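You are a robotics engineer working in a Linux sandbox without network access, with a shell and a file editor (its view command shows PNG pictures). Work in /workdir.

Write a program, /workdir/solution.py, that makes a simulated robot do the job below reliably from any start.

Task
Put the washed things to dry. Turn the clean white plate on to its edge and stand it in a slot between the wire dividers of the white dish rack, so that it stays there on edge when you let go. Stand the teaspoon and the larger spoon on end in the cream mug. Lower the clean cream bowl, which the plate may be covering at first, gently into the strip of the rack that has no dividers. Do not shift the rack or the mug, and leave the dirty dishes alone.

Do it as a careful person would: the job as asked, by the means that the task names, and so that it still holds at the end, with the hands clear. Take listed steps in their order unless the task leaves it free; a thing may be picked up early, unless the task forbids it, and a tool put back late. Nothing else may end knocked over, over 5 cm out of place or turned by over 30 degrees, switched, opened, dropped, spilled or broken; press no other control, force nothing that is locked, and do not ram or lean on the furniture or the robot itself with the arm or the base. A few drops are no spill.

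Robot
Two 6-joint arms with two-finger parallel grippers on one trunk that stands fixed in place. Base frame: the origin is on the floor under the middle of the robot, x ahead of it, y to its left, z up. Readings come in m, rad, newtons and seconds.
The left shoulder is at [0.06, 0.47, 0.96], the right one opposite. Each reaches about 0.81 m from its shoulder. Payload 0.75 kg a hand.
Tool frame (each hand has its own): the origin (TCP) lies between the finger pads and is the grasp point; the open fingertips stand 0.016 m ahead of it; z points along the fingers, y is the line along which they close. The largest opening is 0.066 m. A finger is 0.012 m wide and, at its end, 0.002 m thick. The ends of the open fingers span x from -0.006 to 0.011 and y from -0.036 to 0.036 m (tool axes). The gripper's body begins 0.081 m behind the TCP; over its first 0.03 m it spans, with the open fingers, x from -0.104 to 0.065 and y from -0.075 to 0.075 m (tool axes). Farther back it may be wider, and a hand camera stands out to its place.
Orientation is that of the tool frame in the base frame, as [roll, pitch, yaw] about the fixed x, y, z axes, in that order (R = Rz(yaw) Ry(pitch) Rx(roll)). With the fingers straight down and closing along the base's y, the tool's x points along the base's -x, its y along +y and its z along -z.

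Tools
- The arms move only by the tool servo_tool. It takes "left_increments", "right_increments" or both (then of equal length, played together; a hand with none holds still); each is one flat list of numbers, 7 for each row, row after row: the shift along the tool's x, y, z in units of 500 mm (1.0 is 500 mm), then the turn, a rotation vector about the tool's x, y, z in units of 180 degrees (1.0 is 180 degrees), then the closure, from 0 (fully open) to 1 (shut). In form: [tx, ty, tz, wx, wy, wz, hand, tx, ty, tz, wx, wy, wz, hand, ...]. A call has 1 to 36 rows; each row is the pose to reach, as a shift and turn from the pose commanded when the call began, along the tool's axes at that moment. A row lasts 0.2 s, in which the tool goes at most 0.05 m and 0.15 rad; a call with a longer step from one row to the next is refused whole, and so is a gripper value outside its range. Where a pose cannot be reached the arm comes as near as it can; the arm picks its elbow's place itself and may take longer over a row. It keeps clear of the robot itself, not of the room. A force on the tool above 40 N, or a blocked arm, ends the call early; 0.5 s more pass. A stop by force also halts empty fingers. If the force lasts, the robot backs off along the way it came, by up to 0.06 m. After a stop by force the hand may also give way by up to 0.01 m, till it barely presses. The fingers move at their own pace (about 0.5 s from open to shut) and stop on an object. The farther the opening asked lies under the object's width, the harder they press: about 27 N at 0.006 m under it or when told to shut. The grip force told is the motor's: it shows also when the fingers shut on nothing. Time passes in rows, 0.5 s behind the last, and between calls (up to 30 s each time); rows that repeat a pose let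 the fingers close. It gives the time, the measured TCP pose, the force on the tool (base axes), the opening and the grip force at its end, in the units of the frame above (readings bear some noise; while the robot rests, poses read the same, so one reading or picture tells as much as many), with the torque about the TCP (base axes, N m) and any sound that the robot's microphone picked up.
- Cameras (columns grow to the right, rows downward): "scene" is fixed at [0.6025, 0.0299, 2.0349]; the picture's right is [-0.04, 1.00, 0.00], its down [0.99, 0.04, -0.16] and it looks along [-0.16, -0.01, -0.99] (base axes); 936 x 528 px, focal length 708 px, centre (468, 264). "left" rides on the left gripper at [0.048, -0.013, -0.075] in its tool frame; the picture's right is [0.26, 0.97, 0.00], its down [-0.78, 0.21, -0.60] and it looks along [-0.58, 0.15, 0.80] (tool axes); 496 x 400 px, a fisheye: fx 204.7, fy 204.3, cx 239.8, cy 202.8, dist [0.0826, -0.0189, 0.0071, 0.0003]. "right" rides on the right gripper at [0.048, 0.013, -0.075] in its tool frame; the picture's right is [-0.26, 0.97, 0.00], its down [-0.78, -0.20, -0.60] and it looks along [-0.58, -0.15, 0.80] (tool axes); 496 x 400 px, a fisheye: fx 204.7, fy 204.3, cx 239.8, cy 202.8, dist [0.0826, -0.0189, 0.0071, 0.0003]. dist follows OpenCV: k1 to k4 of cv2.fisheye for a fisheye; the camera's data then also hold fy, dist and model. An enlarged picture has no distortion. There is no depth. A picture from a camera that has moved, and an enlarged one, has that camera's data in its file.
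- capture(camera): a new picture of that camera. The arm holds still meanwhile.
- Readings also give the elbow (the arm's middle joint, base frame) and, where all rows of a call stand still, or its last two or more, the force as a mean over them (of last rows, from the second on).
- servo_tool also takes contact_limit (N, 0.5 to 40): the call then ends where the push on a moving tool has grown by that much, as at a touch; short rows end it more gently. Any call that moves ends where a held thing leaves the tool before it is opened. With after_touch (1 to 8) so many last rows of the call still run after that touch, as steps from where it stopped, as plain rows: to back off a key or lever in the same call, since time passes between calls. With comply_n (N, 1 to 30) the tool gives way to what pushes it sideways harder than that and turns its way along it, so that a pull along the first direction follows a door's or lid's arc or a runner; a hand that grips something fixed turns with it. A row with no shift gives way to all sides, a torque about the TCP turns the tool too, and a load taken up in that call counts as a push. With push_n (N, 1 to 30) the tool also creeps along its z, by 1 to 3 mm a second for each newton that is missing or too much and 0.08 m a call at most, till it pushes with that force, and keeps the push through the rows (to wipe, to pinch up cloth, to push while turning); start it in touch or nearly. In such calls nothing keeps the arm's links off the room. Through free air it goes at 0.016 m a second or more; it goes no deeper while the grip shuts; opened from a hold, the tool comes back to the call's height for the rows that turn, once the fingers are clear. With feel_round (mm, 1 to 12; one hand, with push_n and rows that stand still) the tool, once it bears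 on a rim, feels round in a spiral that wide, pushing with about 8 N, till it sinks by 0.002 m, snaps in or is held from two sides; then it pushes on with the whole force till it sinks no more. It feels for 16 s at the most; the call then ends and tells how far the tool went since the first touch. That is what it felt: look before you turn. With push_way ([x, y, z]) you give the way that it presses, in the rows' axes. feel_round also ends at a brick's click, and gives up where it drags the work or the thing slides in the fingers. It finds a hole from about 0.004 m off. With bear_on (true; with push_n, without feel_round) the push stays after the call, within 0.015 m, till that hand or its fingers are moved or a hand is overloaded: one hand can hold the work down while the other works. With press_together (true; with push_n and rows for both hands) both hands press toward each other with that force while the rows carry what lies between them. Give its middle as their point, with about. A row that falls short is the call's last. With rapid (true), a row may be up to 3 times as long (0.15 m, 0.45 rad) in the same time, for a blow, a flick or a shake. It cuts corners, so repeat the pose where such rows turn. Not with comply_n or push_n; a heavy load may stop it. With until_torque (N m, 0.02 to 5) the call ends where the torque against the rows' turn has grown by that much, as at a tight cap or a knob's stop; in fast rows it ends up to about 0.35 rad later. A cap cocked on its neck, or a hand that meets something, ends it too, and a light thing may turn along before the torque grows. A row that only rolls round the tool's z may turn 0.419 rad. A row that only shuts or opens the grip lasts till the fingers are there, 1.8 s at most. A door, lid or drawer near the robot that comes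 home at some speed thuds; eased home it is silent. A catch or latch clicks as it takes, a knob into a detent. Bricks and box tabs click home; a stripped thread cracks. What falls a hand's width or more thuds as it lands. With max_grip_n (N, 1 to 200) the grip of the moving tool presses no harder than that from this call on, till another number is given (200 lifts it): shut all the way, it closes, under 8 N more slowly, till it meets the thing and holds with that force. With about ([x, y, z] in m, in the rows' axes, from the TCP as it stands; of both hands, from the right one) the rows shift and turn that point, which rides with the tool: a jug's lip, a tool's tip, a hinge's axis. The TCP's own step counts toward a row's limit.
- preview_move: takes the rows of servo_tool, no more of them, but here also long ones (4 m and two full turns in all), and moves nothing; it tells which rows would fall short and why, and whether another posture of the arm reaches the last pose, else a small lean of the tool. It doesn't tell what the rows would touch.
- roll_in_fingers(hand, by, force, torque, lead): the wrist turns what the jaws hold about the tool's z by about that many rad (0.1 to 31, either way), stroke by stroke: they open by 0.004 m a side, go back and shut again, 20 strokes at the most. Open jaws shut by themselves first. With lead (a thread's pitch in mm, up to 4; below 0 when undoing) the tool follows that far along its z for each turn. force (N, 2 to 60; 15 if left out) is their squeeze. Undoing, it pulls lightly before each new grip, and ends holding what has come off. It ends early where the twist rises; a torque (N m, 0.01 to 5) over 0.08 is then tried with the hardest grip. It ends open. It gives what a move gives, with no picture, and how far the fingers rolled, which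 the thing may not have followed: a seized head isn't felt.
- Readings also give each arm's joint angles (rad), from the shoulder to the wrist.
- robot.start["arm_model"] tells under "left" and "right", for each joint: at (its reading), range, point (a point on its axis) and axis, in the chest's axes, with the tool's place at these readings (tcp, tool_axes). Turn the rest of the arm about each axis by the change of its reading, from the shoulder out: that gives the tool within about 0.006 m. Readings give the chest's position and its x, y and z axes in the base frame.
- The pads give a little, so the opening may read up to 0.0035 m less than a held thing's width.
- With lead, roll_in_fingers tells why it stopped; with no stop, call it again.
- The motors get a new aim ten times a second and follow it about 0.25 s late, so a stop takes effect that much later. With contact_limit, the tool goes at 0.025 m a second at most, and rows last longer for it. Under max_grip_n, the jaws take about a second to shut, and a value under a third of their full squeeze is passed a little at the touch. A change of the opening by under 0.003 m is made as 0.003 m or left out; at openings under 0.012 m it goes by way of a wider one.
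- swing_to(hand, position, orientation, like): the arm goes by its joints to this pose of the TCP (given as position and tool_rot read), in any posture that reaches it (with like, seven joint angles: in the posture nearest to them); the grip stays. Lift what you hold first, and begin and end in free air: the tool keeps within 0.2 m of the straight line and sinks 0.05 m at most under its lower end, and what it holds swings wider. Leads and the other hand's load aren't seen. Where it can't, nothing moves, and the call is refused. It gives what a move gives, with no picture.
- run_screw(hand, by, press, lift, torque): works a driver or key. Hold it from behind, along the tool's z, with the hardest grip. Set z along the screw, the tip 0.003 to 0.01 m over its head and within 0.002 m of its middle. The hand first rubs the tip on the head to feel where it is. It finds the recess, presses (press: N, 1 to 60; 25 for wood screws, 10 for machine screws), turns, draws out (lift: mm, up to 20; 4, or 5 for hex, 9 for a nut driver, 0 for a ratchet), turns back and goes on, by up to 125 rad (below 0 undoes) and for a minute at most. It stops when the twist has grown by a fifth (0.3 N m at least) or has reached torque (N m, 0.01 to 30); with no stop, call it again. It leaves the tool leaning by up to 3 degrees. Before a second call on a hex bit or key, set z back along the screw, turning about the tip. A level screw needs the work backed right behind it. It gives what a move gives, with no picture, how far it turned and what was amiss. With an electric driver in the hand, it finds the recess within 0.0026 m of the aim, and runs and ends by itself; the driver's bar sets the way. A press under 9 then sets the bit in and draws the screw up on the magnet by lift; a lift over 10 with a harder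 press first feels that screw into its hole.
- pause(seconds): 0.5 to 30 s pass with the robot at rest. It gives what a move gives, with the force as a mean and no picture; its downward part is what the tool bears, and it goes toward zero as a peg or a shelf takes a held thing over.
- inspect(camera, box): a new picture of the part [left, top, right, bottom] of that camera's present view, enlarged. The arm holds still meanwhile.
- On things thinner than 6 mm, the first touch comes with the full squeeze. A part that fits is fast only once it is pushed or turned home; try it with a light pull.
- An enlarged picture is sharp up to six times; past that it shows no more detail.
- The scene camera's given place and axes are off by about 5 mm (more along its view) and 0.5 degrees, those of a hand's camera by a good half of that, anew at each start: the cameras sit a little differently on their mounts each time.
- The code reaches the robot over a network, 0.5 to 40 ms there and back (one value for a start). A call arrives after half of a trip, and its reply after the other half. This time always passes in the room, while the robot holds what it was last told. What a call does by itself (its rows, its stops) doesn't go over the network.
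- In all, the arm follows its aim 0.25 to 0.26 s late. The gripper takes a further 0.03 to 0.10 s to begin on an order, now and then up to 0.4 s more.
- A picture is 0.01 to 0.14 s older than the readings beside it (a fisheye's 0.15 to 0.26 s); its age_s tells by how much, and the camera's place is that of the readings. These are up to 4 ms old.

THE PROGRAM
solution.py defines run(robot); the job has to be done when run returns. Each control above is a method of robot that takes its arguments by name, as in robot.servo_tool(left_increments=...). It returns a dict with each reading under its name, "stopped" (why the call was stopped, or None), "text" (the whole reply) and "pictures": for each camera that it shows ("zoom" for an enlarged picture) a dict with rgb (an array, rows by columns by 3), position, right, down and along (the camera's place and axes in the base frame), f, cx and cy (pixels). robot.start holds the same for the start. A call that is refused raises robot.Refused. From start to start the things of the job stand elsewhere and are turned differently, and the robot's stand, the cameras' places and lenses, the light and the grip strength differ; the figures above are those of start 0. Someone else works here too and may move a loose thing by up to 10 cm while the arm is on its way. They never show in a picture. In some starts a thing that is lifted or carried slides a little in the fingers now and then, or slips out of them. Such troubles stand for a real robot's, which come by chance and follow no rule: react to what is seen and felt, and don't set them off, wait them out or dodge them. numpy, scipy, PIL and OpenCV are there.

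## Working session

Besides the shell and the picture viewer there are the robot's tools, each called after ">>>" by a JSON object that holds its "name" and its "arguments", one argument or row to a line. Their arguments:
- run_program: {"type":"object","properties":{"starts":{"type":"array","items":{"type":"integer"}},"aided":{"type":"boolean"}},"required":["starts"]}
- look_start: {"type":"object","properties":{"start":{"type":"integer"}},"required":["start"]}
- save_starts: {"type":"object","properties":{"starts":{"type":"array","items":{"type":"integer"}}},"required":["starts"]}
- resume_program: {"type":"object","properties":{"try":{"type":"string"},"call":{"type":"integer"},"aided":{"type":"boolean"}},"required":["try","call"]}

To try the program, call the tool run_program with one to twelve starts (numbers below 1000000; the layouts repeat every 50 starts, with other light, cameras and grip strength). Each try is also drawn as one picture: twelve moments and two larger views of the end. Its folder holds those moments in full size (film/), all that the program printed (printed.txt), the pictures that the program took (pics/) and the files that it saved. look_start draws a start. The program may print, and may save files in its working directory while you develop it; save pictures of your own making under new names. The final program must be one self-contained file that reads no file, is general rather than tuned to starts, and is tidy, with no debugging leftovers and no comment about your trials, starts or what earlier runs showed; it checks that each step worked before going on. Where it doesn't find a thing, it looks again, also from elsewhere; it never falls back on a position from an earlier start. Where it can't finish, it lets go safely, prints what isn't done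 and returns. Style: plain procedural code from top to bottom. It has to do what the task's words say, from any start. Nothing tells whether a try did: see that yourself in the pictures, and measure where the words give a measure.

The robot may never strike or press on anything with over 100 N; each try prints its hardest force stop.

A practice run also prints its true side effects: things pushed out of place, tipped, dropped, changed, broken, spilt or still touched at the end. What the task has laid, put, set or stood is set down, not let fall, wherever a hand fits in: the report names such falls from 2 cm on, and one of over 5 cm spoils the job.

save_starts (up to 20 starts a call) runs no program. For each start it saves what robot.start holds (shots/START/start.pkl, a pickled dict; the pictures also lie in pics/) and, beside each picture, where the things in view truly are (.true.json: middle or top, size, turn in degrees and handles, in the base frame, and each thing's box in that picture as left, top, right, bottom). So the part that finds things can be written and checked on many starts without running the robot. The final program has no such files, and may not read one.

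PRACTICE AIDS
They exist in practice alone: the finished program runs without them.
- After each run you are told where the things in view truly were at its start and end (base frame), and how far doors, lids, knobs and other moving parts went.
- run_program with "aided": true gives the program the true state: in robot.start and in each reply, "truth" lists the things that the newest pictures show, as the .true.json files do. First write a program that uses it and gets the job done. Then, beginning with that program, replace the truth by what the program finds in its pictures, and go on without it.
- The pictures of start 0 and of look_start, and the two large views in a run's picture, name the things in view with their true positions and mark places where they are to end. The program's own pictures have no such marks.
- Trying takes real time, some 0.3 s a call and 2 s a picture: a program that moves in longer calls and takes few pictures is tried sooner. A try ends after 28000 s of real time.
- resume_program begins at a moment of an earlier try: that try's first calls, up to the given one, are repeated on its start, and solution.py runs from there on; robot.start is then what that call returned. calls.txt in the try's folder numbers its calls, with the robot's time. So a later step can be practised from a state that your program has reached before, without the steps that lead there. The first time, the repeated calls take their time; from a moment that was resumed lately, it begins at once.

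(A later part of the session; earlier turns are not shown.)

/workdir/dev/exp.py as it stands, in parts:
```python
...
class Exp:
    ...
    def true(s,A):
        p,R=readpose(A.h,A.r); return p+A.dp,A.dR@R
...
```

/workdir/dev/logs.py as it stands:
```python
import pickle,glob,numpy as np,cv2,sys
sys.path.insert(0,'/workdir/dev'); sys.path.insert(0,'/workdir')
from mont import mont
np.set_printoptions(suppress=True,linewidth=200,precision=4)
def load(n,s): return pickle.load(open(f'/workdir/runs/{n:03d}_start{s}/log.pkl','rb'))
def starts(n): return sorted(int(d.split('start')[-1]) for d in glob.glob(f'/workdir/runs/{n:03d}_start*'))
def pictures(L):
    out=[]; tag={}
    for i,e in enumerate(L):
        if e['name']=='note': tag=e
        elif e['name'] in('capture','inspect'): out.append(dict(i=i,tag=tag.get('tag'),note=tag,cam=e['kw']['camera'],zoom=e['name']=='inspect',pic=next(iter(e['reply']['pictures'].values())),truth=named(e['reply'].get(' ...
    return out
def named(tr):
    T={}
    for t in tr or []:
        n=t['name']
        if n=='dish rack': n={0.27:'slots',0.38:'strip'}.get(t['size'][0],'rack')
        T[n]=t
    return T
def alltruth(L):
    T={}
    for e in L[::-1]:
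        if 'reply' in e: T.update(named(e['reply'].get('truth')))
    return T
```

```bash
cd /workdir; cat src/2b_moves.py; cat dev/t_stand2.py; cat dev/mk_checks.py; ls /tmp/*.pkl /tmp/surveys | head -30
```

```text
# The ranges from which a grip (place, tilt, lean, give, side) and a resting place (place, spin, roll,
# drop, side) are chosen. The sign of side chooses between two ways round. The plate is always taken
# so that the hand's camera sees its face.
ROUND, NONE, EITHER = (-4, 4), (0, 0), (-1, 1)
GRIP_RANGE = {"plate": [ROUND, (19.4 * DEG, 19.4 * DEG), (-10 * DEG, 10 * DEG), (0, 28 * DEG), NONE],
              "bowl": [ROUND, (13 * DEG, 17 * DEG), (-30 * DEG, 30 * DEG), NONE, EITHER],
              "teaspoon": [(-0.04, 0.012), (-30 * DEG, 30 * DEG), (-35 * DEG, 45 * DEG), (-0.4, 0.4), EITHER],
              "spoon": [(-0.05, 0.018), (-30 * DEG, 30 * DEG), (-25 * DEG, 45 * DEG), (-0.3, 0.3), EITHER]}
REST_RANGE = {"plate": [(-0.49, 8.49), ROUND, (0, 12 * DEG), NONE, EITHER],
              "bowl": [(-0.49, 7.49), ROUND, NONE, NONE, NONE],
              "teaspoon": [(10 * DEG, 34 * DEG), ROUND, (-np.pi, np.pi), (0, 0.03), NONE],
              "spoon": [(10 * DEG, 24 * DEG), ROUND, (-np.pi, np.pi), (0, 0.03), NONE]}
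# Along the strip, the bowl has most room before the first divider, and else midway between two.
BOWL_SPOTS = np.r_[-0.12, DIVIDERS[:7] + 0.012]
EASY_SPOON_GRIP = (-0.033, 0, 8 * DEG, 0, -1)
OPENING = {"plate": 0.036, "bowl": 0.036, "teaspoon": 0.022, "spoon": 0.027}
RELEASE = {**OPENING, "plate": WIDEST}  # Let go, the plate leans over in its slot.


def grip_on(name, choice, shut=True):
    """The tool's pose in a thing's frame. As the fingers shut, the thing may give by an angle."""
    place, tilt, lean, give, side = choice
    give = 0 if shut else give
    way_round = turn(Z, np.where(side < 0, 0, np.pi))
    if name in SPOON_SCALE:
        dip = 0.016 * np.cos(lean) + 0.006 * abs(np.sin(lean)) + 0.01 * abs(np.sin(tilt))
        aside = -0.005 * np.sin(tilt)  # The upper finger must touch first; the lower one would flip the spoon.
        return shift(place, aside) @ turn(Z, give) @ turn(X, tilt) @ shift(z=dip) @ turn(Y, np.pi - lean) @ way_round
    if name == "plate":
        rim = shift(-0.091, 0, -0.006) @ turn(Y, np.pi / 2 + tilt + give)
    else:
        rim = shift(-0.0715, 0, -0.007) @ turn(Y, np.pi - tilt)
    return turn(Z, place) @ rim @ turn(X, lean) @ turn(Z, np.pi / 2) @ way_round


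def way_to_grip(name, pose, choice):
    """Tool poses before the thing, nearly on it, on it, a little over it and well over it."""
    tool = pose @ grip_on(name, choice, shut=False)
    before = tool @ shift(z=-0.07 if name == "plate" else -0.1)
    return np.array([before, tool @ shift(z=-0.03), tool, shift(z=0.04) @ tool, shift(z=0.085) @ tool])


def on_end(name, lean, roll):
    """A spoon's pose as it stands on the tip of its bowl and leans toward x."""
    tip, height, _ = SPOON_SHAPE[-1] * SPOON_SCALE[name]
    return turn(Y, lean + np.pi / 2) @ turn(X, roll + np.pi) @ shift(-tip, 0, -height)


def way_to_rest(world, name, choice):
    """The thing's poses over its resting place, on the way in and at rest."""
    place, spin, roll, drop, side = choice
    if name == "plate":  # The rim enters in the middle of the slot, then makes room for the foot.
        slot = world.things["rack"] @ shift(0.044, DIVIDERS[0] + 0.015 + 0.03 * np.round(place), 0.024)
        slot = slot @ turn(X, DIVIDER_LEAN) @ turn(Z, np.where(side < 0, 0, np.pi))
        standing = shift(z=0.1) @ turn(X, -np.pi / 2) @ turn(Z, spin)
        return np.array([slot @ shift(0, aside, up) @ turn(X, -share * roll) @ standing
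                         for aside, up, share in ((0, 0.1, 1), (0.001, 0.062, 0.8), (0.008, 0.025, 0), (0.009, 0, 0))])
    if name == "bowl":  # Tipped a little, its rim is under the rack's top wire before it fills the strip.
        spot = world.things["rack"] @ shift(0, BOWL_SPOTS[np.round(place).astype(int)], 0.092)
        stages = (-0.074, 0.115, 12), (-0.075, 0.044, 12), (-0.0815, 0.031, 8), (-0.0805, 0.016, 0), (-0.08, 0, 0)
        return np.array([spot @ shift(across, 0, up) @ turn(Y, -tip * DEG) @ turn(Z, spin)
                         for across, up, tip in stages])
    mug = shift(*world.things["mug"][:3, 3]) @ turn(Z, spin)
    return np.array([mug @ shift(ahead * np.tan(place), 0, up) @ on_end(name, place, roll)
                     for ahead, up in ((-0.015, 0.125), (-0.02, 0.07), (drop - 0.035, drop + 0.012))])


def grip_cost(world, arm, name, pose, choice):
    place, tilt, lean, give, _ = choice
    way = way_to_grip(name, pose, choice)
    balls = hand_balls(OPENING[name])
    tips = balls[:, Z] > -0.02
    near = np.maximum(crowding(world, arm, way, balls[tips], 0.012, (name, "counter")),
                      crowding(world, arm, way, balls[~tips], 0.022, (name,)))
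    cost = near.max(0) + 0.2 * near.mean(0) + posture_cost(world, arm, way) + 0.004 * lean ** 2 + 0.02 * abs(give)
    if name in SPOON_SCALE:  # Tilted fingertips hold only the spoon's high, narrow neck.
        height = np.interp(place, *SPOON_SHAPE.T[:2] * SPOON_SCALE[name])
        cost += 0.01 * tilt ** 2 + 4 * excess(0.004 + 0.016 * abs(np.sin(tilt)) - height)
        held = way[2] @ np.linalg.inv(grip_on(name, choice))
        cost += crowding(world, arm, held, BALLS[name], 0, (name, "counter"))
    return cost


def rest_cost(world, arm, name, grip, choice):
    """The grip is the thing's pose in the tool's frame."""
    place, _, roll, drop, _ = choice
    way = way_to_rest(world, name, choice)
    tools = way @ np.linalg.inv(grip)
    tools = np.concatenate([shift(z=0.03) @ tools[:1], tools, tools[-1:] @ shift(z=-0.07)])
    near = crowding(world, arm, tools, hand_balls(RELEASE[name]), 0.018, (name,))
    load = crowding(world, arm, way, BALLS[name], 0.03, (name, "rack", "mug", "counter", *SPOON_SCALE))
    cost = near.max(0) + 0.2 * near.mean(0) + load.max(0) + load_strain(name, grip, tools).max(0)
    if name == "plate":  # The bowl will need a spot within reach, well away from the plate.
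        spots = carry(world.things["rack"], shift(-0.079, BOWL_SPOTS)[:, :3, 3])
        aside = abs(carry(np.linalg.inv(way[-1]), spots)[..., Z])
        cost += 0.3 * (excess(length(spots - arm.shoulder) - 0.58) + excess(0.15 - aside)).min(-1)
        cost += 0.01 * roll + 0.003 * (abs(place - 4) > 3.5)
    if name == "bowl":
        cost += 0.004 * (place > 0.5)
    if name in SPOON_SCALE:  # With its back to the mug's wall, a spoon stays as it is put.
        cost += 0.003 * excess(abs(roll) - 40 * DEG)
    return cost + 0.15 * drop + excess(drop - 0.01) + posture_cost(world, arm, tools)


def rest_cost_from(world, arm, name, tool, choice):
    """What has been measured at one pose of the tool holds only near it, so straying from it costs."""
    change = np.linalg.inv(tool) @ way_to_rest(world, name, choice)[0] @ np.linalg.inv(arm.grip)
    moved, turned = length(change[..., :3, 3]), Rotation.from_matrix(change[..., :3, :3]).magnitude()
    return rest_cost(world, arm, name, arm.grip, choice) + 0.3 * excess(moved - 0.02) + 0.05 * excess(turned - 0.15)


def spot_cost(world, spot):
    """A spoon is laid only on bare counter, no farther out than the rack and the mug stand."""
    patch = carry(spot, np.array([(x, y, 0) for x in np.linspace(-0.09, 0.09, 7) for y in (-0.02, 0.02)]))
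    bare = np.median([sample(view.roomy, pixels_of(view, patch.reshape(-1, 14, 3))) for view in world.survey], 0)
    beyond = excess(world.middle[X] - 0.13 - patch[..., X]) + excess(patch[..., X] - world.things["mug"][X, 3] - 0.03)
    return 0.2 * excess(0.5 - bare).max(-1).reshape(spot.shape[:-2]) + beyond.max(-1)


def choose(cost, *ranges):
    """The best of a few searches, and its cost."""
    low, high = np.vstack(ranges).T
    return min((search(cost, low, high, 1500, 60) for _ in range(4)), key=lambda found: found[1])


def plan_grip(world, arm, name, may_detour):
    """A grip from which a thing can be put in its place. A spoon that lies too cramped for that
    gets some other grip, and a roomier spot to be laid on first."""
    pose = world.things[name]

    def direct_cost(choice):
        grip = np.linalg.inv(grip_on(name, choice[:5]))
        return grip_cost(world, arm, name, pose, choice[:5]) + rest_cost(world, arm, name, grip, choice[5:])

    def spot_for(choice):
        return shift(choice[5], choice[6]) @ pose @ turn(Z, choice[7])

    def detour_cost(choice):
        spot = spot_for(choice)
        grips = ((pose, choice[:5]), (spot, choice[:5]), (spot, EASY_SPOON_GRIP))
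        return 0.003 + spot_cost(world, spot) + sum(grip_cost(world, arm, name, *grip) for grip in grips)

    (choice, cost), spot = choose(direct_cost, GRIP_RANGE[name], REST_RANGE[name]), None
    if may_detour and name in SPOON_SCALE and cost > 0.007:
        detour, price = choose(detour_cost, GRIP_RANGE[name], [(-0.2, 0.2), (-0.25, 0.25), (-2, 2)])
        if price < cost:
            choice, cost, spot = detour, price, spot_for(detour)
    if cost > 0.1:
        raise Trouble(f"there is no room to take the {name}")
    return choice[:5], spot
"""variants of the in-mug check: true and false scores"""
import sys; sys.path.insert(0,'/workdir/dev')
from t_grip import *
C=pickle.load(open('/tmp/checks.pkl','rb'))
def azimuths(c):
    m=(c['fix']@c['mug']); out={}
    for n in('spoon','teaspoon'):
        t=c['T'][n]
        if t and t['centre'][2]>.95 and length(np.array(t['centre'][:2])-m[:2,3])<.06:
            yaw=np.radians(t['yaw']); p=np.array(t['centre'])[:2]-(.014 if n=='teaspoon' else .006)*np.array([np.cos(yaw),np.sin(yaw)])
            q=(np.linalg.inv(m)@np.r_[p,1,1]); out[n]=np.arctan2(q[1],q[0])
    return out
def variant(views,name,mug,avoid=(),blur=1.5,rise=.008,play=0,skew=.6,share=.5):
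    handle=OUTLINES[name][0]; along=handle[:,0,X]/SPOON_SCALE[name]
    parts=[handle[along<-.06],handle[(along>=-.06)&(along<-.015)]]
    for view in views: overlook(view,OUTLINES['mug'][0],mug,blur)
    def leaning(step):
        spin,sk,lean,roll,up=step
        return mug@turn(Z,spin)@shift(.031,0,.095)@turn(Z,sk)@shift(-.083*np.tan(.5+lean),0,up-.081)@on_end(name,.5+lean,roll)
    def score(poses):
        if play:
            scores=[]
            for view in views:
                sh=[shift(*(view.pose[:3,:2]@d)) for d in play*np.array([(0,0),(1,0),(-1,0),(0,1),(0,-1)])]
                each=np.array([[agreement(view,part,s@poses,blur) for part in parts] for s in sh])
                scores+=list(np.take_along_axis(each,each.sum(1).argmax(0)[None,None],0)[0])
        else: scores=[agreement(view,part,poses,blur) for view in views for part in parts]
        v=np.sort(scores,0)[:int(6*share)].mean(0)
        top=carry(np.linalg.inv(mug)@poses.reshape(-1,4,4),np.array([[-.05*SPOON_SCALE[name],0,0]]))[:,0]
        for a in avoid: v=v-(np.cos(np.arctan2(top[:,1],top[:,0])-a)>.3)
        return v
    return fit(score,leaning,[4,skew,.25,2.5,rise],40000 if not play else 20000,100)
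def one(a):
    i,kw=a; c=C[i]; n=c['thing']; az=azimuths(c); V=[make_view(*v) for v in c['views']]
    P,v=variant(V,n,c['mug'],**kw); e=length((c['fix']@P@shift(z=.008))[:3,3]-c['true']['centre'])*1e3 if c['true'] else -1
    neg=variant(V,'teaspoon',c['mug'],list(az.values()),**kw)[1] if n=='teaspoon' else -1
    big=variant(V,'spoon',c['mug'],**kw)[1] if n=='teaspoon' and 'spoon' not in az else -1
    return '%d:%d:%d'%(c['r'],c['s'],c['k']),n,n in az,v,e,neg,big
def report(kw,idx):
    from multiprocessing import Pool
    t=time.time(); R=Pool(2).map(one,[(i,kw) for i in idx]); print(kw,'%.0fs'%(time.time()-t))
    for n in('teaspoon','spoon'):
        p=sorted((r[3],r[0],r[4]) for r in R if r[1]==n and r[2]); print(' ',n,len(p),'median %.2f'%p[len(p)//2][0],' '.join('%s=%.2f(%d)'%(b,a,e) for a,b,e in p[:8]))
    print('  absent',' '.join('%s=%.2f'%(r[0],r[3]) for r in R if not r[2]))
    for j,l in((5,'empty'),(6,'large')): p=np.sort([r[j] for r in R if r[j]>-1]); print('  ',l,'median %.2f'%np.median(p),p[-6:].round(2))
    return R
if __name__=='__main__':
    for kw in sys.argv[2:]: report(eval('dict(%s)'%kw),eval(sys.argv[1]))
"""collects the logged spoon checks into /tmp/checks.pkl"""
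import sys; sys.path.insert(0,'/workdir/dev')
from t_grip import *
import os
out=[]
for r in range(25,60):
    for s in starts(r):
        if not os.path.exists(f'/workdir/runs/{r:03d}_start{s}/log.pkl'): continue
        try: L=load(r,s); fix=first_fix(L)
        except Exception as e: print(r,s,e); continue
        T={}; k=0
        for e in L:
            T.update(named(e.get('reply',{}).get('truth')))
            if e.get('tag')=='locate_spoon' and len(e['views'])==3:
                out.append(dict(e,r=r,s=s,k=k,fix=fix,T={n:T.get(n) for n in('mug','spoon','teaspoon')})); k+=1
pickle.dump(out,open('/tmp/checks.pkl','wb')); print(len(out))
/tmp/checks.pkl
/tmp/rec_base.pkl
/tmp/rec_t1.pkl

/tmp/surveys:
32_59_147.pkl
32_59_251.pkl
32_59_399.pkl
32_65_143.pkl
32_72_146.pkl
32_72_255.pkl
32_75_153.pkl
32_75_432.pkl
32_80_147.pkl
32_80_176.pkl
32_80_255.pkl
32_80_296.pkl
33_161_145.pkl
33_161_172.pkl
33_61_273.pkl
33_61_460.pkl
33_68_144.pkl
33_68_229.pkl
33_68_510.pkl
33_77_152.pkl
33_77_206.pkl
33_80_145.pkl
33_89_146.pkl
34_100_146.pkl
34_101_156.pkl
```

```bash
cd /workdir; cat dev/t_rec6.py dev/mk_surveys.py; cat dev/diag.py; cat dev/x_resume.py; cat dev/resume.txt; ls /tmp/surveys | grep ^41
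```

```text
"""t_rec6.py out.pkl [pattern]: true and best false value of each cached survey with the current src"""
import sys,glob; sys.path.insert(0,'/workdir/dev')
from t_plan import *
def one(f):
    d=pickle.load(open(f,'rb')); w=mkworld(30); th=w.things=d['th']; T=d['T']; w.middle=np.r_[th['rack'][:2,3],.9]; w.left_limit=.6; w.not_seen_at={n:[] for n in SEEN}
    V=[make_view(*v) for v in d['V']]; unsure={'spoon','teaspoon','plate'}; out={}; mid=w.middle+[0,-.4,0]
    for n in SPOON_SCALE: th.pop(n,None)
    for n in('spoon','teaspoon'):
        def val(P): return np.sort([refine(partial(S.spoon_likeness,v,n),n,P,.008)[1] for v in V])[-2:].mean()
        P=S.recognise(w,V,n,mid,unsure,.15); ok=n in T and P is not None and length(difference(P,T[n])[:2])<.025 and abs(difference(P,T[n])[5])<.3
        tv=None if n not in T else val(P) if ok else val(refine(partial(S.spoon_likeness,V[0],n),n,T[n],.012)[0])
        F=P
        if n in T:
            w.things[n]=P if ok else T[n]; unsure.remove(n)
            if ok:
                keep=S.doubt; S.doubt=lambda w,name,pose:1.*(length(pose[:2,3]-P[:2,3])<.04); F=S.recognise(w,V,n,mid,unsure,.15); S.doubt=keep
        out[n]=(ok,tv,val(F) if F is not None else 0,None if F is None else (F[:2,3]-w.middle[:2]).round(2))
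    return f.split('/')[-1][:-4],len(V),out
def report(R):
    for n in('spoon','teaspoon'):
        p=sorted((o[n][1],k,o[n][0]) for k,_,o in R if o[n][1] is not None); print(n,len(p),'true median %.2f'%p[len(p)//2][0],' '.join('%s=%.2f%s'%(k,v,'' if ok else '!') for v,k,ok in p[:9]),'| missed',[k for v,k,ok in p[9:] if not ok])
        p=sorted(((o[n][2],k,nv,o[n][3]) for k,nv,o in R),key=lambda x:-x[0]); print('   false median %.2f'%p[len(p)//2][0],' '.join('%s/%d=%.2f%s'%(k,nv,v,xy) for v,k,nv,xy in p[:9]))
if __name__=='__main__':
    from multiprocessing import Pool
    t=time.time(); R=Pool(2).map(one,sorted(glob.glob('/tmp/surveys/'+(sys.argv[2] if len(sys.argv)>2 else '*'))),1); pickle.dump(R,open(sys.argv[1],'wb')); report(R); print('%.0fs'%(time.time()-t))
"""collects the logged right-hand surveys into /tmp/surveys/"""
import sys,os; sys.path.insert(0,'/workdir/dev')
from t_rec5 import *
os.makedirs('/tmp/surveys',exist_ok=True); n=0
for r in eval(sys.argv[1]):
  for s in starts(r):
    try: L=load(r,s); fix=first_fix(L)
    except Exception: continue
    G=[]; last=-99
    for p in views(L):
        if p['cam']=='right' and p['zoom'] and p['tag'].startswith('find'):
            if p['i']-last>9 or len(G[-1])==7: G.append([])
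            G[-1].append(p); last=p['i']
    seen={}
    for g in G:
        T={}
        for e in L[:g[-1]['i']+1]: T.update(named(e.get('reply',{}).get('truth')))
        P={k:np.linalg.inv(fix)@v for k,v in poses_of(T).items()}; key=str([(np.round(T[n]["centre"],2),round(T[n]["yaw"]/10)) for n in SPOON_SCALE if n in T])+str(len(g))
        seen[key]=seen.get(key,0)+1
        if seen[key]>(3 if len(g)==7 else 1) or 'mug' not in P or g[-1]['note']['holds']: continue
        nx=next((e['things'] for e in L[g[-1]['i']+1:] if 'things' in e),{})
        th=dict(g[-1]['note']['things']); th['mug']=nx.get('mug',P['mug'])
        pickle.dump(dict(V=[(p['view'].picture,p['view'].pose) for p in g],th=th,T={n:P[n] for n in SPOON_SCALE if n in T and .89<T[n]['centre'][2]<.92}),open('/tmp/surveys/%d_%d_%d.pkl'%(r,s,g[0]['i']),'wb')); n+=1
print(n)


# ---- dev wrapper
import sys; sys.path.insert(0,'/workdir/dev')
import hook, logs
np.set_printoptions(suppress=True,linewidth=200)
W=[]; NM={'plate':'side plate','bowl':'cereal bowl'}
def _chain(n=3):
    f=sys._getframe(2); out=[]
    while f and len(out)<n:
        k=f.f_code.co_name
        if k not in('g','attempt','<listcomp>','<genexpr>','<lambda>') and k[0]!='_': out.append(k)
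        f=f.f_back
    return '<'.join(out)
def _wrap(name,after=None,before=None):
    f=globals()[name]
    def g(*a,**k):
        b=before(*a) if before else None; r=f(*a,**k)
        if after: after(r,b,*a)
        return r
    globals()[name]=g
def _t(): return '%d'%(len(hook.LOG))
def _pic(arm):
    hook.note(_chain(4).split('<',0)[0],read=arm.read,hand=true_pose(arm),error=arm.error.copy(),mount=arm.mount,holds=arm.holds,grip=arm.grip,things=dict(W[0].things)); return hook.LOG[-1]
def _truth(name):
    for e in hook.LOG[::-1][:12]:
        t=logs.named(e.get('reply',{}).get('truth')).get(NM.get(name,name))
        if t: return t
def _fix():
    for e in hook.LOG[::-1]:
        s=logs.named(e.get('reply',{}).get('truth')).get('strip')
        if s:
            r=W[0].things['rack']; return shift(*s['top'][:2],.9)@turn(Z,(s['yaw']+90)*DEG)@shift(.083)@np.linalg.inv(shift(*r[:2,3],.9)@turn(Z,np.arctan2(r[1,0],r[0,0])))
def _err(name,P):
    t=_truth(name); F=_fix()
    if not t or F is None or 'centre' not in t: return ''
    c=(F@P@{'plate':shift(z=-.01),'bowl':shift(z=-.034),'spoon':shift(z=.009),'teaspoon':shift(z=.007),'mug':shift(.019,0,.0475)}[name])[:3,3]
    return 'err %s'%((c-t['centre'])*1000).round().astype(int)
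SC=[0]
_wrap('fit',lambda r,b,*a:SC.__setitem__(0,r[1]))
_wrap('find_rack',lambda r,b,w:print(_t(),'rack %.2f'%SC[0],w.things['rack'][:3,3].round(3),(w.things['rack'][2,:2]/DEG).round(1)),lambda w:W.append(w))
def _g(r,b,w,arm,*a):
    b['hand0']=b['hand']; b['hand']=true_pose(arm); d=difference(b['hand'],b['hand0']); b['score']=SC[0]
    print(_t(),'  glance',arm.side[0],b['tag'].split('<')[0],'%.2f'%SC[0],*(['%.0fmm %.1fdeg'%(length(d[:3])*1000,length(d[3:])/DEG)] if r.shows_rack else []))
_wrap('glance',_g,lambda w,arm,*a:_pic(arm))
_snapshot=snapshot
def snapshot(arm):
    if _chain(1)!='glance': _pic(arm)
    return _snapshot(arm)
_wrap('close_up',None,lambda arm,*a:_pic(arm))
_refine=refine; RF=[]
def refine(*a):
    o=_refine(*a); RF.append(o); return o
def _rec(P,b,w,views,name,mid,uns,least):
    near=lambda p:P is not None and length(difference(p,P)[:2])<.02 and (name not in SPOON_SCALE or abs(difference(p,P)[5])<.3)
    print(_t(),' recognise',name,len(views),'best %.2f other %.2f'%(max([s for p,s in RF if near(p)]+[0]),max([s for p,s in RF if not near(p)]+[0])),*([P[:3,3].round(3),'tilt %.0f'%(np.arccos(min(1,P[2,2]))/DEG),_err(name,P)] if P is not None else ['NONE']),*(['askew %.2f'%max(LD)] if LD else []))
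LD=[]; _wrap('locate_dish',lambda r,*a:LD.append(r[1]))
_wrap('recognise',_rec,lambda *a:(RF.clear(),LD.clear()))
_wrap('sight',lambda r,b,w,v,n,*_:print(_t(),' sight',n,'%.2f'%SC[0],r,(difference(w.things[n],b)[:3]*1000).round(),'%.0fdeg'%(length(difference(w.things[n],b)[3:])/DEG),_err(n,w.things[n])),lambda w,v,n,*_:w.things[n])
_wrap('choose',lambda r,b,cost,*rg:print(_t(),'choose %.3f'%r[1],r[0].round(2)))
def _m(r,b,w,arm,h,reach,least):
    d=difference(arm.grip@np.linalg.inv(b[0]),np.eye(4)); print(_t(),' grip',arm.holds,'%.2f'%SC[0],(d[:3]*1000).round(),(d[3:]/DEG).round(),'hand',(difference(true_pose(arm),FG[0])[:3]*1000).round(),_err(arm.holds,true_pose(arm)@arm.grip))
_wrap('measure_grip',_m,lambda w,arm,h,r,l:(arm.grip,))
FG=[0]
def _fg(name,hand,grip,width,pairs,own,reach):
    FG[0]=hand; hook.note('fit_grip',thing=name,hand_pose=hand,grip=grip,pairs=[[(v.picture,v.pose) for v in p] for p in pairs],own=(own.picture,own.pose),reach=reach,width=width,true=_truth(name),rack=W[0].things['rack'])
_wrap('fit_grip',None,_fg)
_wrap('shortfall',lambda r,b,*a:print(_t(),' short',_chain(1),(r*1000).round(),'w',a[0].width))
def _p(r,b,w,arm,n):
    t=_truth(n) or {}; print(_t(),'IN PLACE' if r else 'NOT IN PLACE',n,'%.2f'%SC[0],_err(n,w.things[n]),'true',t.get('centre'),t.get('tilt'))
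_wrap('is_in_place',_p)
def _ls(r,b,views,name,mug):
    hook.note('locate_spoon',thing=name,views=[(v.picture,v.pose) for v in views],mug=mug,true=_truth(name),rack=W[0].things['rack'])
    if name=='teaspoon': k=SC[0]; print(_t(),' aslarge %.2f'%_locate_spoon(views,'spoon',mug)[1]); SC[0]=k
_locate_spoon=locate_spoon; _wrap('locate_spoon',_ls)
def _pr(r,b,w,arm,goal):
    J=r[-1]; T=forward(arm,J,arm.error)[1]; h=crowding(w,arm,T,outer_balls(arm),0)+strain(w,arm,J)+2*load_strain(arm.holds,arm.grip,T)
    if h>.015: print(_t(),' HAZARD %.3f'%h,_chain(3))
_wrap('plan_route',_pr)
_take=take_reading
def take_reading(arm,reply):
    _take(arm,reply)
    if arm.holds and hook.LOG[-1]['name']=='servo_tool': hook.LOG[-1]['held']=(arm.holds,true_pose(arm),arm.grip,_chain(5))
_main=run
def _run(robot):
    try: _main(robot)
    finally: hook.note('fix',fix=_fix())
run=hook.wrap(_run)


# ---- experiment: go on from the middle of a try (steps in dev/resume.txt)
def _exp(robot):
    todo=open('/workdir/dev/resume.txt').read().split()
    R=robot.servo_tool(left_increments=[0]*21,right_increments=[0]*21)
    R=dict(R); R['pictures']={c:robot.capture(camera=c)['pictures'][c] for c in('left','right','scene')}; robot.start=R
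    T=logs.named(hook.LOG[-1]['reply'].get('truth'))
    left, right = make_arm(robot, "left", 1), make_arm(robot, "right", -1)
    world = SimpleNamespace(robot=robot, arms=[left, right], things={}, known=set(), placed=[], survey=[], not_seen_at={n:[] for n in SEEN}, middle=np.array([0.42, 0, COUNTER]), left_limit=0.58)
    t=T.get('side plate')
    if t and 'plate' not in todo: world.things['plate']=shift(*t['centre'])@turn(Z,t['yaw']*DEG)@turn(X,np.pi/2); world.placed.append('plate')
    if 'teaspoon' not in ' '.join(todo): world.placed.append('teaspoon')
    get_bearings(world)
    for k,name in enumerate(todo):
        if '@' in name:
            name,xyz=name.split('@'); todo[k]=name; world.things[name]=shift(*map(float,xyz.split(','))); world.not_seen_at[name].append(world.things[name])
    for name in todo: put_to_dry(world,world.arms[name in SPOON_SCALE],name)
    for arm in world.arms: attempt(stand_by, world, arm)
    print('placed',world.placed)
run=hook.wrap(_exp)
spoon@0.44,-0.31,0.9
41_45_147.pkl
41_45_176.pkl
41_45_327.pkl
41_45_386.pkl
41_45_427.pkl
41_45_468.pkl
41_45_666.pkl
41_45_720.pkl
41_45_761.pkl
41_45_802.pkl
41_49_166.pkl
41_95_146.pkl
41_95_297.pkl
41_95_370.pkl
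41_95_447.pkl
41_95_651.pkl
41_95_747.pkl
41_95_794.pkl
41_95_859.pkl
41_95_939.pkl
```

```bash
cd /workdir; grep -n "recognise\|PLACE\|Trouble" runs/041_start45/out.txt | head -70
```

```text
7:31  recognise plate 3 best 0.75 other 0.29 [0.463 0.422 0.981] tilt 0 err [-2 -1 -1]
8:31  recognise bowl 3 best 0.00 other 0.23 NONE
23:141 IN PLACE plate 0.34 err [ 1  9 -4] true [0.442, 0.166, 1.02] 81
27:160  recognise mug 3 best 0.68 other 0.34 [ 0.488 -0.256  0.9  ] tilt 0 err [2 0 1]
28:160  recognise spoon 3 best 0.49 other 0.43 [ 0.322 -0.3    0.9  ] tilt 0 err [7 2 0]
29:160  recognise teaspoon 3 best 0.60 other 0.45 [ 0.371 -0.414  0.9  ] tilt 0 err [ 3 -5  0]
34:Trouble: the teaspoon has been moved
38:189  recognise mug 3 best 0.71 other 0.42 [ 0.489 -0.256  0.9  ] tilt 0 err [4 0 1]
39:189  recognise spoon 3 best 0.51 other 0.33 [ 0.32 -0.3   0.9 ] tilt 0 err [5 2 0]
40:189  recognise teaspoon 3 best 0.50 other 0.45 [ 0.361 -0.461  0.9  ] tilt 0 err [5 3 0]
55:307 NOT IN PLACE teaspoon 0.28 err [  7 -10  11] true [0.471, -0.234, 0.97] 110
57:322 NOT IN PLACE teaspoon 0.27 err [  7 -10  11] true [0.471, -0.234, 0.97] 110
61:340  recognise mug 3 best 0.66 other 0.32 [ 0.489 -0.253  0.9  ] tilt 0 err [4 3 1]
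62:340  recognise spoon 3 best 0.50 other 0.31 [ 0.322 -0.3    0.9  ] tilt 0 err [7 2 0]
63:340  recognise teaspoon 3 best 0.00 other 0.46 NONE
66:351  recognise mug 5 best 0.68 other 0.34 [ 0.49  -0.254  0.9  ] tilt 0 err [4 3 1]
67:351  recognise spoon 5 best 0.50 other 0.33 [ 0.322 -0.3    0.9  ] tilt 0 err [7 2 0]
68:351  recognise teaspoon 5 best 0.46 other 0.43 [ 0.332 -0.292  0.9  ] tilt 0 err [-145  -51  -63]
75:Trouble: the fingers did not get a good hold of the teaspoon
79:399  recognise mug 3 best 0.67 other 0.31 [ 0.491 -0.254  0.9  ] tilt 0 err [6 2 1]
80:399  recognise spoon 3 best 0.49 other 0.29 [ 0.32  -0.313  0.9  ] tilt 0 err [7 2 0]
81:399  recognise teaspoon 3 best 0.00 other 0.44 NONE
84:410  recognise mug 5 best 0.68 other 0.32 [ 0.489 -0.254  0.9  ] tilt 0 err [3 2 1]
85:410  recognise spoon 5 best 0.51 other 0.40 [ 0.315 -0.315  0.9  ] tilt 0 err [2 0 0]
86:410  recognise teaspoon 5 best 0.00 other 0.45 NONE
89:421  recognise mug 7 best 0.76 other 0.45 [ 0.487 -0.256  0.9  ] tilt 0 err [0 0 0]
90:421  recognise spoon 7 best 0.51 other 0.40 [ 0.315 -0.315  0.9  ] tilt 0 err [2 0 0]
91:421  recognise teaspoon 7 best 0.00 other 0.45 NONE
92:Trouble: the teaspoon is not to be seen
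96:440  recognise mug 3 best 0.66 other 0.31 [ 0.49  -0.254  0.9  ] tilt 0 err [4 2 1]
97:440  recognise spoon 3 best 0.48 other 0.30 [ 0.324 -0.315  0.9  ] tilt 0 err [10  0  0]
98:440  recognise teaspoon 3 best 0.00 other 0.44 NONE
101:451  recognise mug 5 best 0.68 other 0.34 [ 0.488 -0.253  0.9  ] tilt 0 err [3 3 1]
102:451  recognise spoon 5 best 0.51 other 0.32 [ 0.316 -0.315  0.9  ] tilt 0 err [2 0 0]
103:451  recognise teaspoon 5 best 0.00 other 0.45 NONE
106:462  recognise mug 7 best 0.76 other 0.45 [ 0.487 -0.255  0.9  ] tilt 0 err [0 1 1]
107:462  recognise spoon 7 best 0.51 other 0.32 [ 0.316 -0.315  0.9  ] tilt 0 err [2 0 0]
108:462  recognise teaspoon 7 best 0.00 other 0.46 NONE
109:Trouble: the teaspoon is not to be seen
113:481  recognise mug 3 best 0.66 other 0.39 [ 0.487 -0.254  0.9  ] tilt 0 err [1 2 1]
114:481  recognise spoon 3 best 0.49 other 0.31 [ 0.32  -0.314  0.9  ] tilt 0 err [7 1 0]
115:481  recognise teaspoon 3 best 0.00 other 0.43 NONE
118:492  recognise mug 5 best 0.69 other 0.39 [ 0.487 -0.252  0.9  ] tilt 0 err [2 4 1]
119:492  recognise spoon 5 best 0.50 other 0.31 [ 0.317 -0.314  0.9  ] tilt 0 err [3 1 0]
120:492  recognise teaspoon 5 best 0.00 other 0.44 NONE
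123:503  recognise mug 7 best 0.75 other 0.44 [ 0.488 -0.255  0.9  ] tilt 0 err [2 1 1]
124:503  recognise spoon 7 best 0.50 other 0.33 [ 0.317 -0.314  0.9  ] tilt 0 err [3 1 0]
125:503  recognise teaspoon 7 best 0.00 other 0.46 NONE
126:Trouble: the teaspoon is not to be seen
130:522  recognise mug 3 best 0.65 other 0.43 [ 0.491 -0.252  0.9  ] tilt 0 err [5 4 1]
131:522  recognise spoon 3 best 0.50 other 0.30 [ 0.321 -0.314  0.9  ] tilt 0 err [8 1 0]
132:522  recognise teaspoon 3 best 0.00 other 0.44 NONE
135:533  recognise mug 5 best 0.70 other 0.43 [ 0.487 -0.254  0.9  ] tilt 0 err [2 2 1]
136:533  recognise spoon 5 best 0.50 other 0.33 [ 0.321 -0.314  0.9  ] tilt 0 err [8 1 0]
137:533  recognise teaspoon 5 best 0.00 other 0.45 NONE
140:544  recognise mug 7 best 0.76 other 0.45 [ 0.485 -0.254  0.9  ] tilt 0 err [-1  2  0]
141:544  recognise spoon 7 best 0.50 other 0.33 [ 0.321 -0.314  0.9  ] tilt 0 err [8 1 0]
142:544  recognise teaspoon 7 best 0.00 other 0.46 NONE
143:Trouble: the teaspoon is not to be seen
147:563  recognise mug 3 best 0.66 other 0.37 [ 0.49  -0.252  0.9  ] tilt 0 err [5 4 1]
148:563  recognise spoon 3 best 0.49 other 0.31 [ 0.32  -0.315  0.9  ] tilt 0 err [7 0 0]
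149:563  recognise teaspoon 3 best 0.00 other 0.43 NONE
152:574  recognise mug 5 best 0.69 other 0.37 [ 0.489 -0.254  0.9  ] tilt 0 err [3 3 0]
153:574  recognise spoon 5 best 0.52 other 0.38 [ 0.316 -0.316  0.9  ] tilt 0 err [ 2 -1  0]
154:574  recognise teaspoon 5 best 0.00 other 0.45 NONE
157:585  recognise mug 7 best 0.75 other 0.45 [ 0.487 -0.254  0.9  ] tilt 0 err [1 2 0]
158:585  recognise spoon 7 best 0.52 other 0.38 [ 0.32  -0.315  0.9  ] tilt 0 err [7 0 0]
159:585  recognise teaspoon 7 best 0.00 other 0.45 NONE
160:Trouble: the teaspoon is not to be seen
164:604  recognise mug 3 best 0.66 other 0.42 [ 0.491 -0.254  0.9  ] tilt 0 err [5 2 0]
```

```bash
cd /workdir; cat dev/outs.py | head -30; cat dev/t_plan.py | head -30; cat dev/t_rec5.py | head -30; OMP_NUM_THREADS=1 python3 - <<'E'
import glob,json,numpy as np
D=[]
for f in sorted(glob.glob('shots/*/pics/*scene.true.json')+glob.glob('shots/*/*scene.true.json')):
    T=json.load(open(f)); T=T if isinstance(T,list) else T.get('things',T)
    N={t['name']:t for t in T} if isinstance(T,list) else T
    s=[v for k,v in N.items() if 'spoon' in k and 'centre' in v]
    if len(s)>=2: D.append((round(np.linalg.norm(np.array(s[0]['centre'])[:2]-s[1]['centre'][:2]),3),f.split('/')[1],[k for k in N if 'spoon' in k]))
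print(len(D),sorted(D)[:6])
E
```

```text
"""outs.py runs: every slip-out"""
import sys; sys.path.insert(0,'/workdir/dev')
from logs import *
NM={'plate':'side plate','bowl':'cereal bowl'}
for r in map(int,sys.argv[1:]):
  for s in starts(r):
    try: L=load(r,s)
    except Exception: continue
    t0=None; held=None; n=0; out=[]; tot={}
    for i,e in enumerate(L):
        if e['name']!='servo_tool': continue
        R=e['reply']
        if 'held' in e and (held is None or held[0]!=e['held'][0] or last<i-60): t0=R['time']; z0=e['held'][1][2,3]; held=e['held']; n+=1
        if 'held' in e: last=i; h=e['held']
        if R['stopped'] and 'left the tool' in R['stopped']:
            side='right' if 'right' in R['stopped'] else 'left'; nm=held[0] if held else '?'
            t=next((named(x['reply'].get('truth')).get(NM.get(nm,nm)) for x in L[i:i+30] if 'reply' in x and named(x['reply'].get('truth')).get(NM.get(nm,nm))),{})
            out.append('%d %s t+%.0f up %.0f at %s -> %s t%s'%(i,nm,R['time']-t0,(R[side+'_position'][2]-z0)*1000,np.round(R[side+'_position'],2),t.get('centre'),t.get('tilt'))); held=None
    print(r,s,n,' | '.join(out)) if out else print(r,s,end='; ')
import sys,time; sys.path.insert(0,'/workdir/dev')
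from t_hand import *
from truth import truth
def poses_of(T):
    P={}
    if 'strip' in T: P['rack']=shift(*T['strip']['top'][:2],.9)@turn(Z,(T['strip']['yaw']+90)*DEG)@shift(.083)
    if 'side plate' in T: P['plate']=shift(*T['side plate']['centre'][:2],.982)
    if 'cereal bowl' in T: P['bowl']=shift(*T['cereal bowl']['centre'][:2],.968)
    elif 'plate' in P: P['bowl']=shift(z=-.014)@P['plate']
    if 'mug' in T: P['mug']=shift(*T['mug']['centre'][:2],.9)@turn(Z,T['mug']['yaw']*DEG)@shift(-.019)
    elif 'drying mug' in T: P['mug']=shift(*T['drying mug']['top'][:2],.9)@turn(Z,T['drying mug']['yaw']*DEG)
    for n in SPOON_SCALE:
        if n in T: P[n]=shift(*T[n]['centre'][:2],.9)@turn(Z,T[n]['yaw']*DEG)
    return P
def mkworld(s):
    d=pickle.load(open(f'/workdir/shots/{s}/start.pkl','rb')); P=poses_of(truth(s))
    world=SimpleNamespace(things=P,arms=[],left_limit=P['plate'][1,3]+.19,middle=P['rack'][:3,3])
    for side,k in(('left',1),('right',-1)):
        arm=SimpleNamespace(side=side,shoulder=np.array([.06,.47*k,.96]),error=NO_ERROR,opening=WIDEST,holds=None,grip=None,mount=shift(.0482,-.0128*k,-.0747))
        take_reading(arm,d); arm.read=shift(.3,.47*k,1.16)@turn(Y,np.pi); arm.aim=arm.read; world.arms.append(arm)
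    return world
def gaps(world,arm,name,tools,skip):
    b=hand_balls(OPENING[name])
    if 'v' in sys.argv:
        for n,p in world.things.items():
            if n in skip: continue
            g=distance_to(n,*np.moveaxis(carry(np.linalg.inv(p)@tools,b[:,:3]),-1,0))-b[:,3]
            if g.min()<.012: i,j=np.unravel_index(g.argmin(),g.shape); print('    ',n,'%.0f'%(g.min()*1000),'pose',i,'ball',b[j])
    return ((clearance(world,arm,carry(tools,b[:,:3]),skip)-b[:,3]).min()*1000)
if __name__=='__main__':
"""t_rec5.py "[runs]" : replays recognise for the spoons on the logged surveys; prints true and best false value"""
import sys; sys.path.insert(0,'/workdir/dev')
from t_plan import *
from t_grip import first_fix
from show import views
def groups(r,s):
    L=load(r,s); fix=first_fix(L); G=[]; last=-99; out=[]
    for p in views(L):
        if p['cam']=='right' and p['zoom'] and p['tag'].startswith('find'):
            if p['i']-last>9 or len(G[-1])==7: G.append([])
            G[-1].append(p); last=p['i']
    seen=set()
    for g in G:
        T={}
        for e in L[:g[-1]['i']+1]: T.update(named(e.get('reply',{}).get('truth')))
        P={k:np.linalg.inv(fix)@v for k,v in poses_of(T).items()}; key=str([(np.round(T[n]["centre"],2),round(T[n]["yaw"]/10)) for n in SPOON_SCALE if n in T])
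        if key in seen or 'mug' not in P: continue
        seen.add(key); nx=next((e['things'] for e in L[g[-1]['i']+1:] if 'things' in e),{})
        th=dict(g[-1]['note']['things']); th['mug']=nx.get('mug',P['mug'])
        out.append((g,th,{n:P[n] for n in SPOON_SCALE if n in T and T[n]['centre'][2]<.92}))
    return out
def one(a):
    r,s=a; out=[]
    for g,th,T in groups(r,s):
        w=mkworld(30); w.things=th; w.middle=np.r_[th['rack'][:2,3],.9]; w.left_limit=.6; w.not_seen_at={n:[] for n in SEEN}; V=[p['view'] for p in g]
        unsure={'spoon','teaspoon','plate'}; line='%d:%d#%d n%d'%(r,s,g[0]['i'],len(V))
        for n in('spoon','teaspoon'):
            if n not in T: continue
            mid=w.middle+[0,-.4,0]; keep=S.SEEN[n]; S.SEEN[n]=.15
            def val(P): return np.sort([refine(partial(S.spoon_likeness,v,n),n,P,.008)[1] for v in V])[-2:].mean()
60 [(np.float64(0.058), '28', ['teaspoon', 'spoon']), (np.float64(0.06), '10', ['teaspoon', 'spoon']), (np.float64(0.063), '12', ['teaspoon', 'spoon']), (np.float64(0.065), '11', ['teaspoon', 'spoon']), (np.float64(0.065), '161', ['teaspoon', 'spoon']), (np.float64(0.065), '211', ['teaspoon', 'spoon'])]
```

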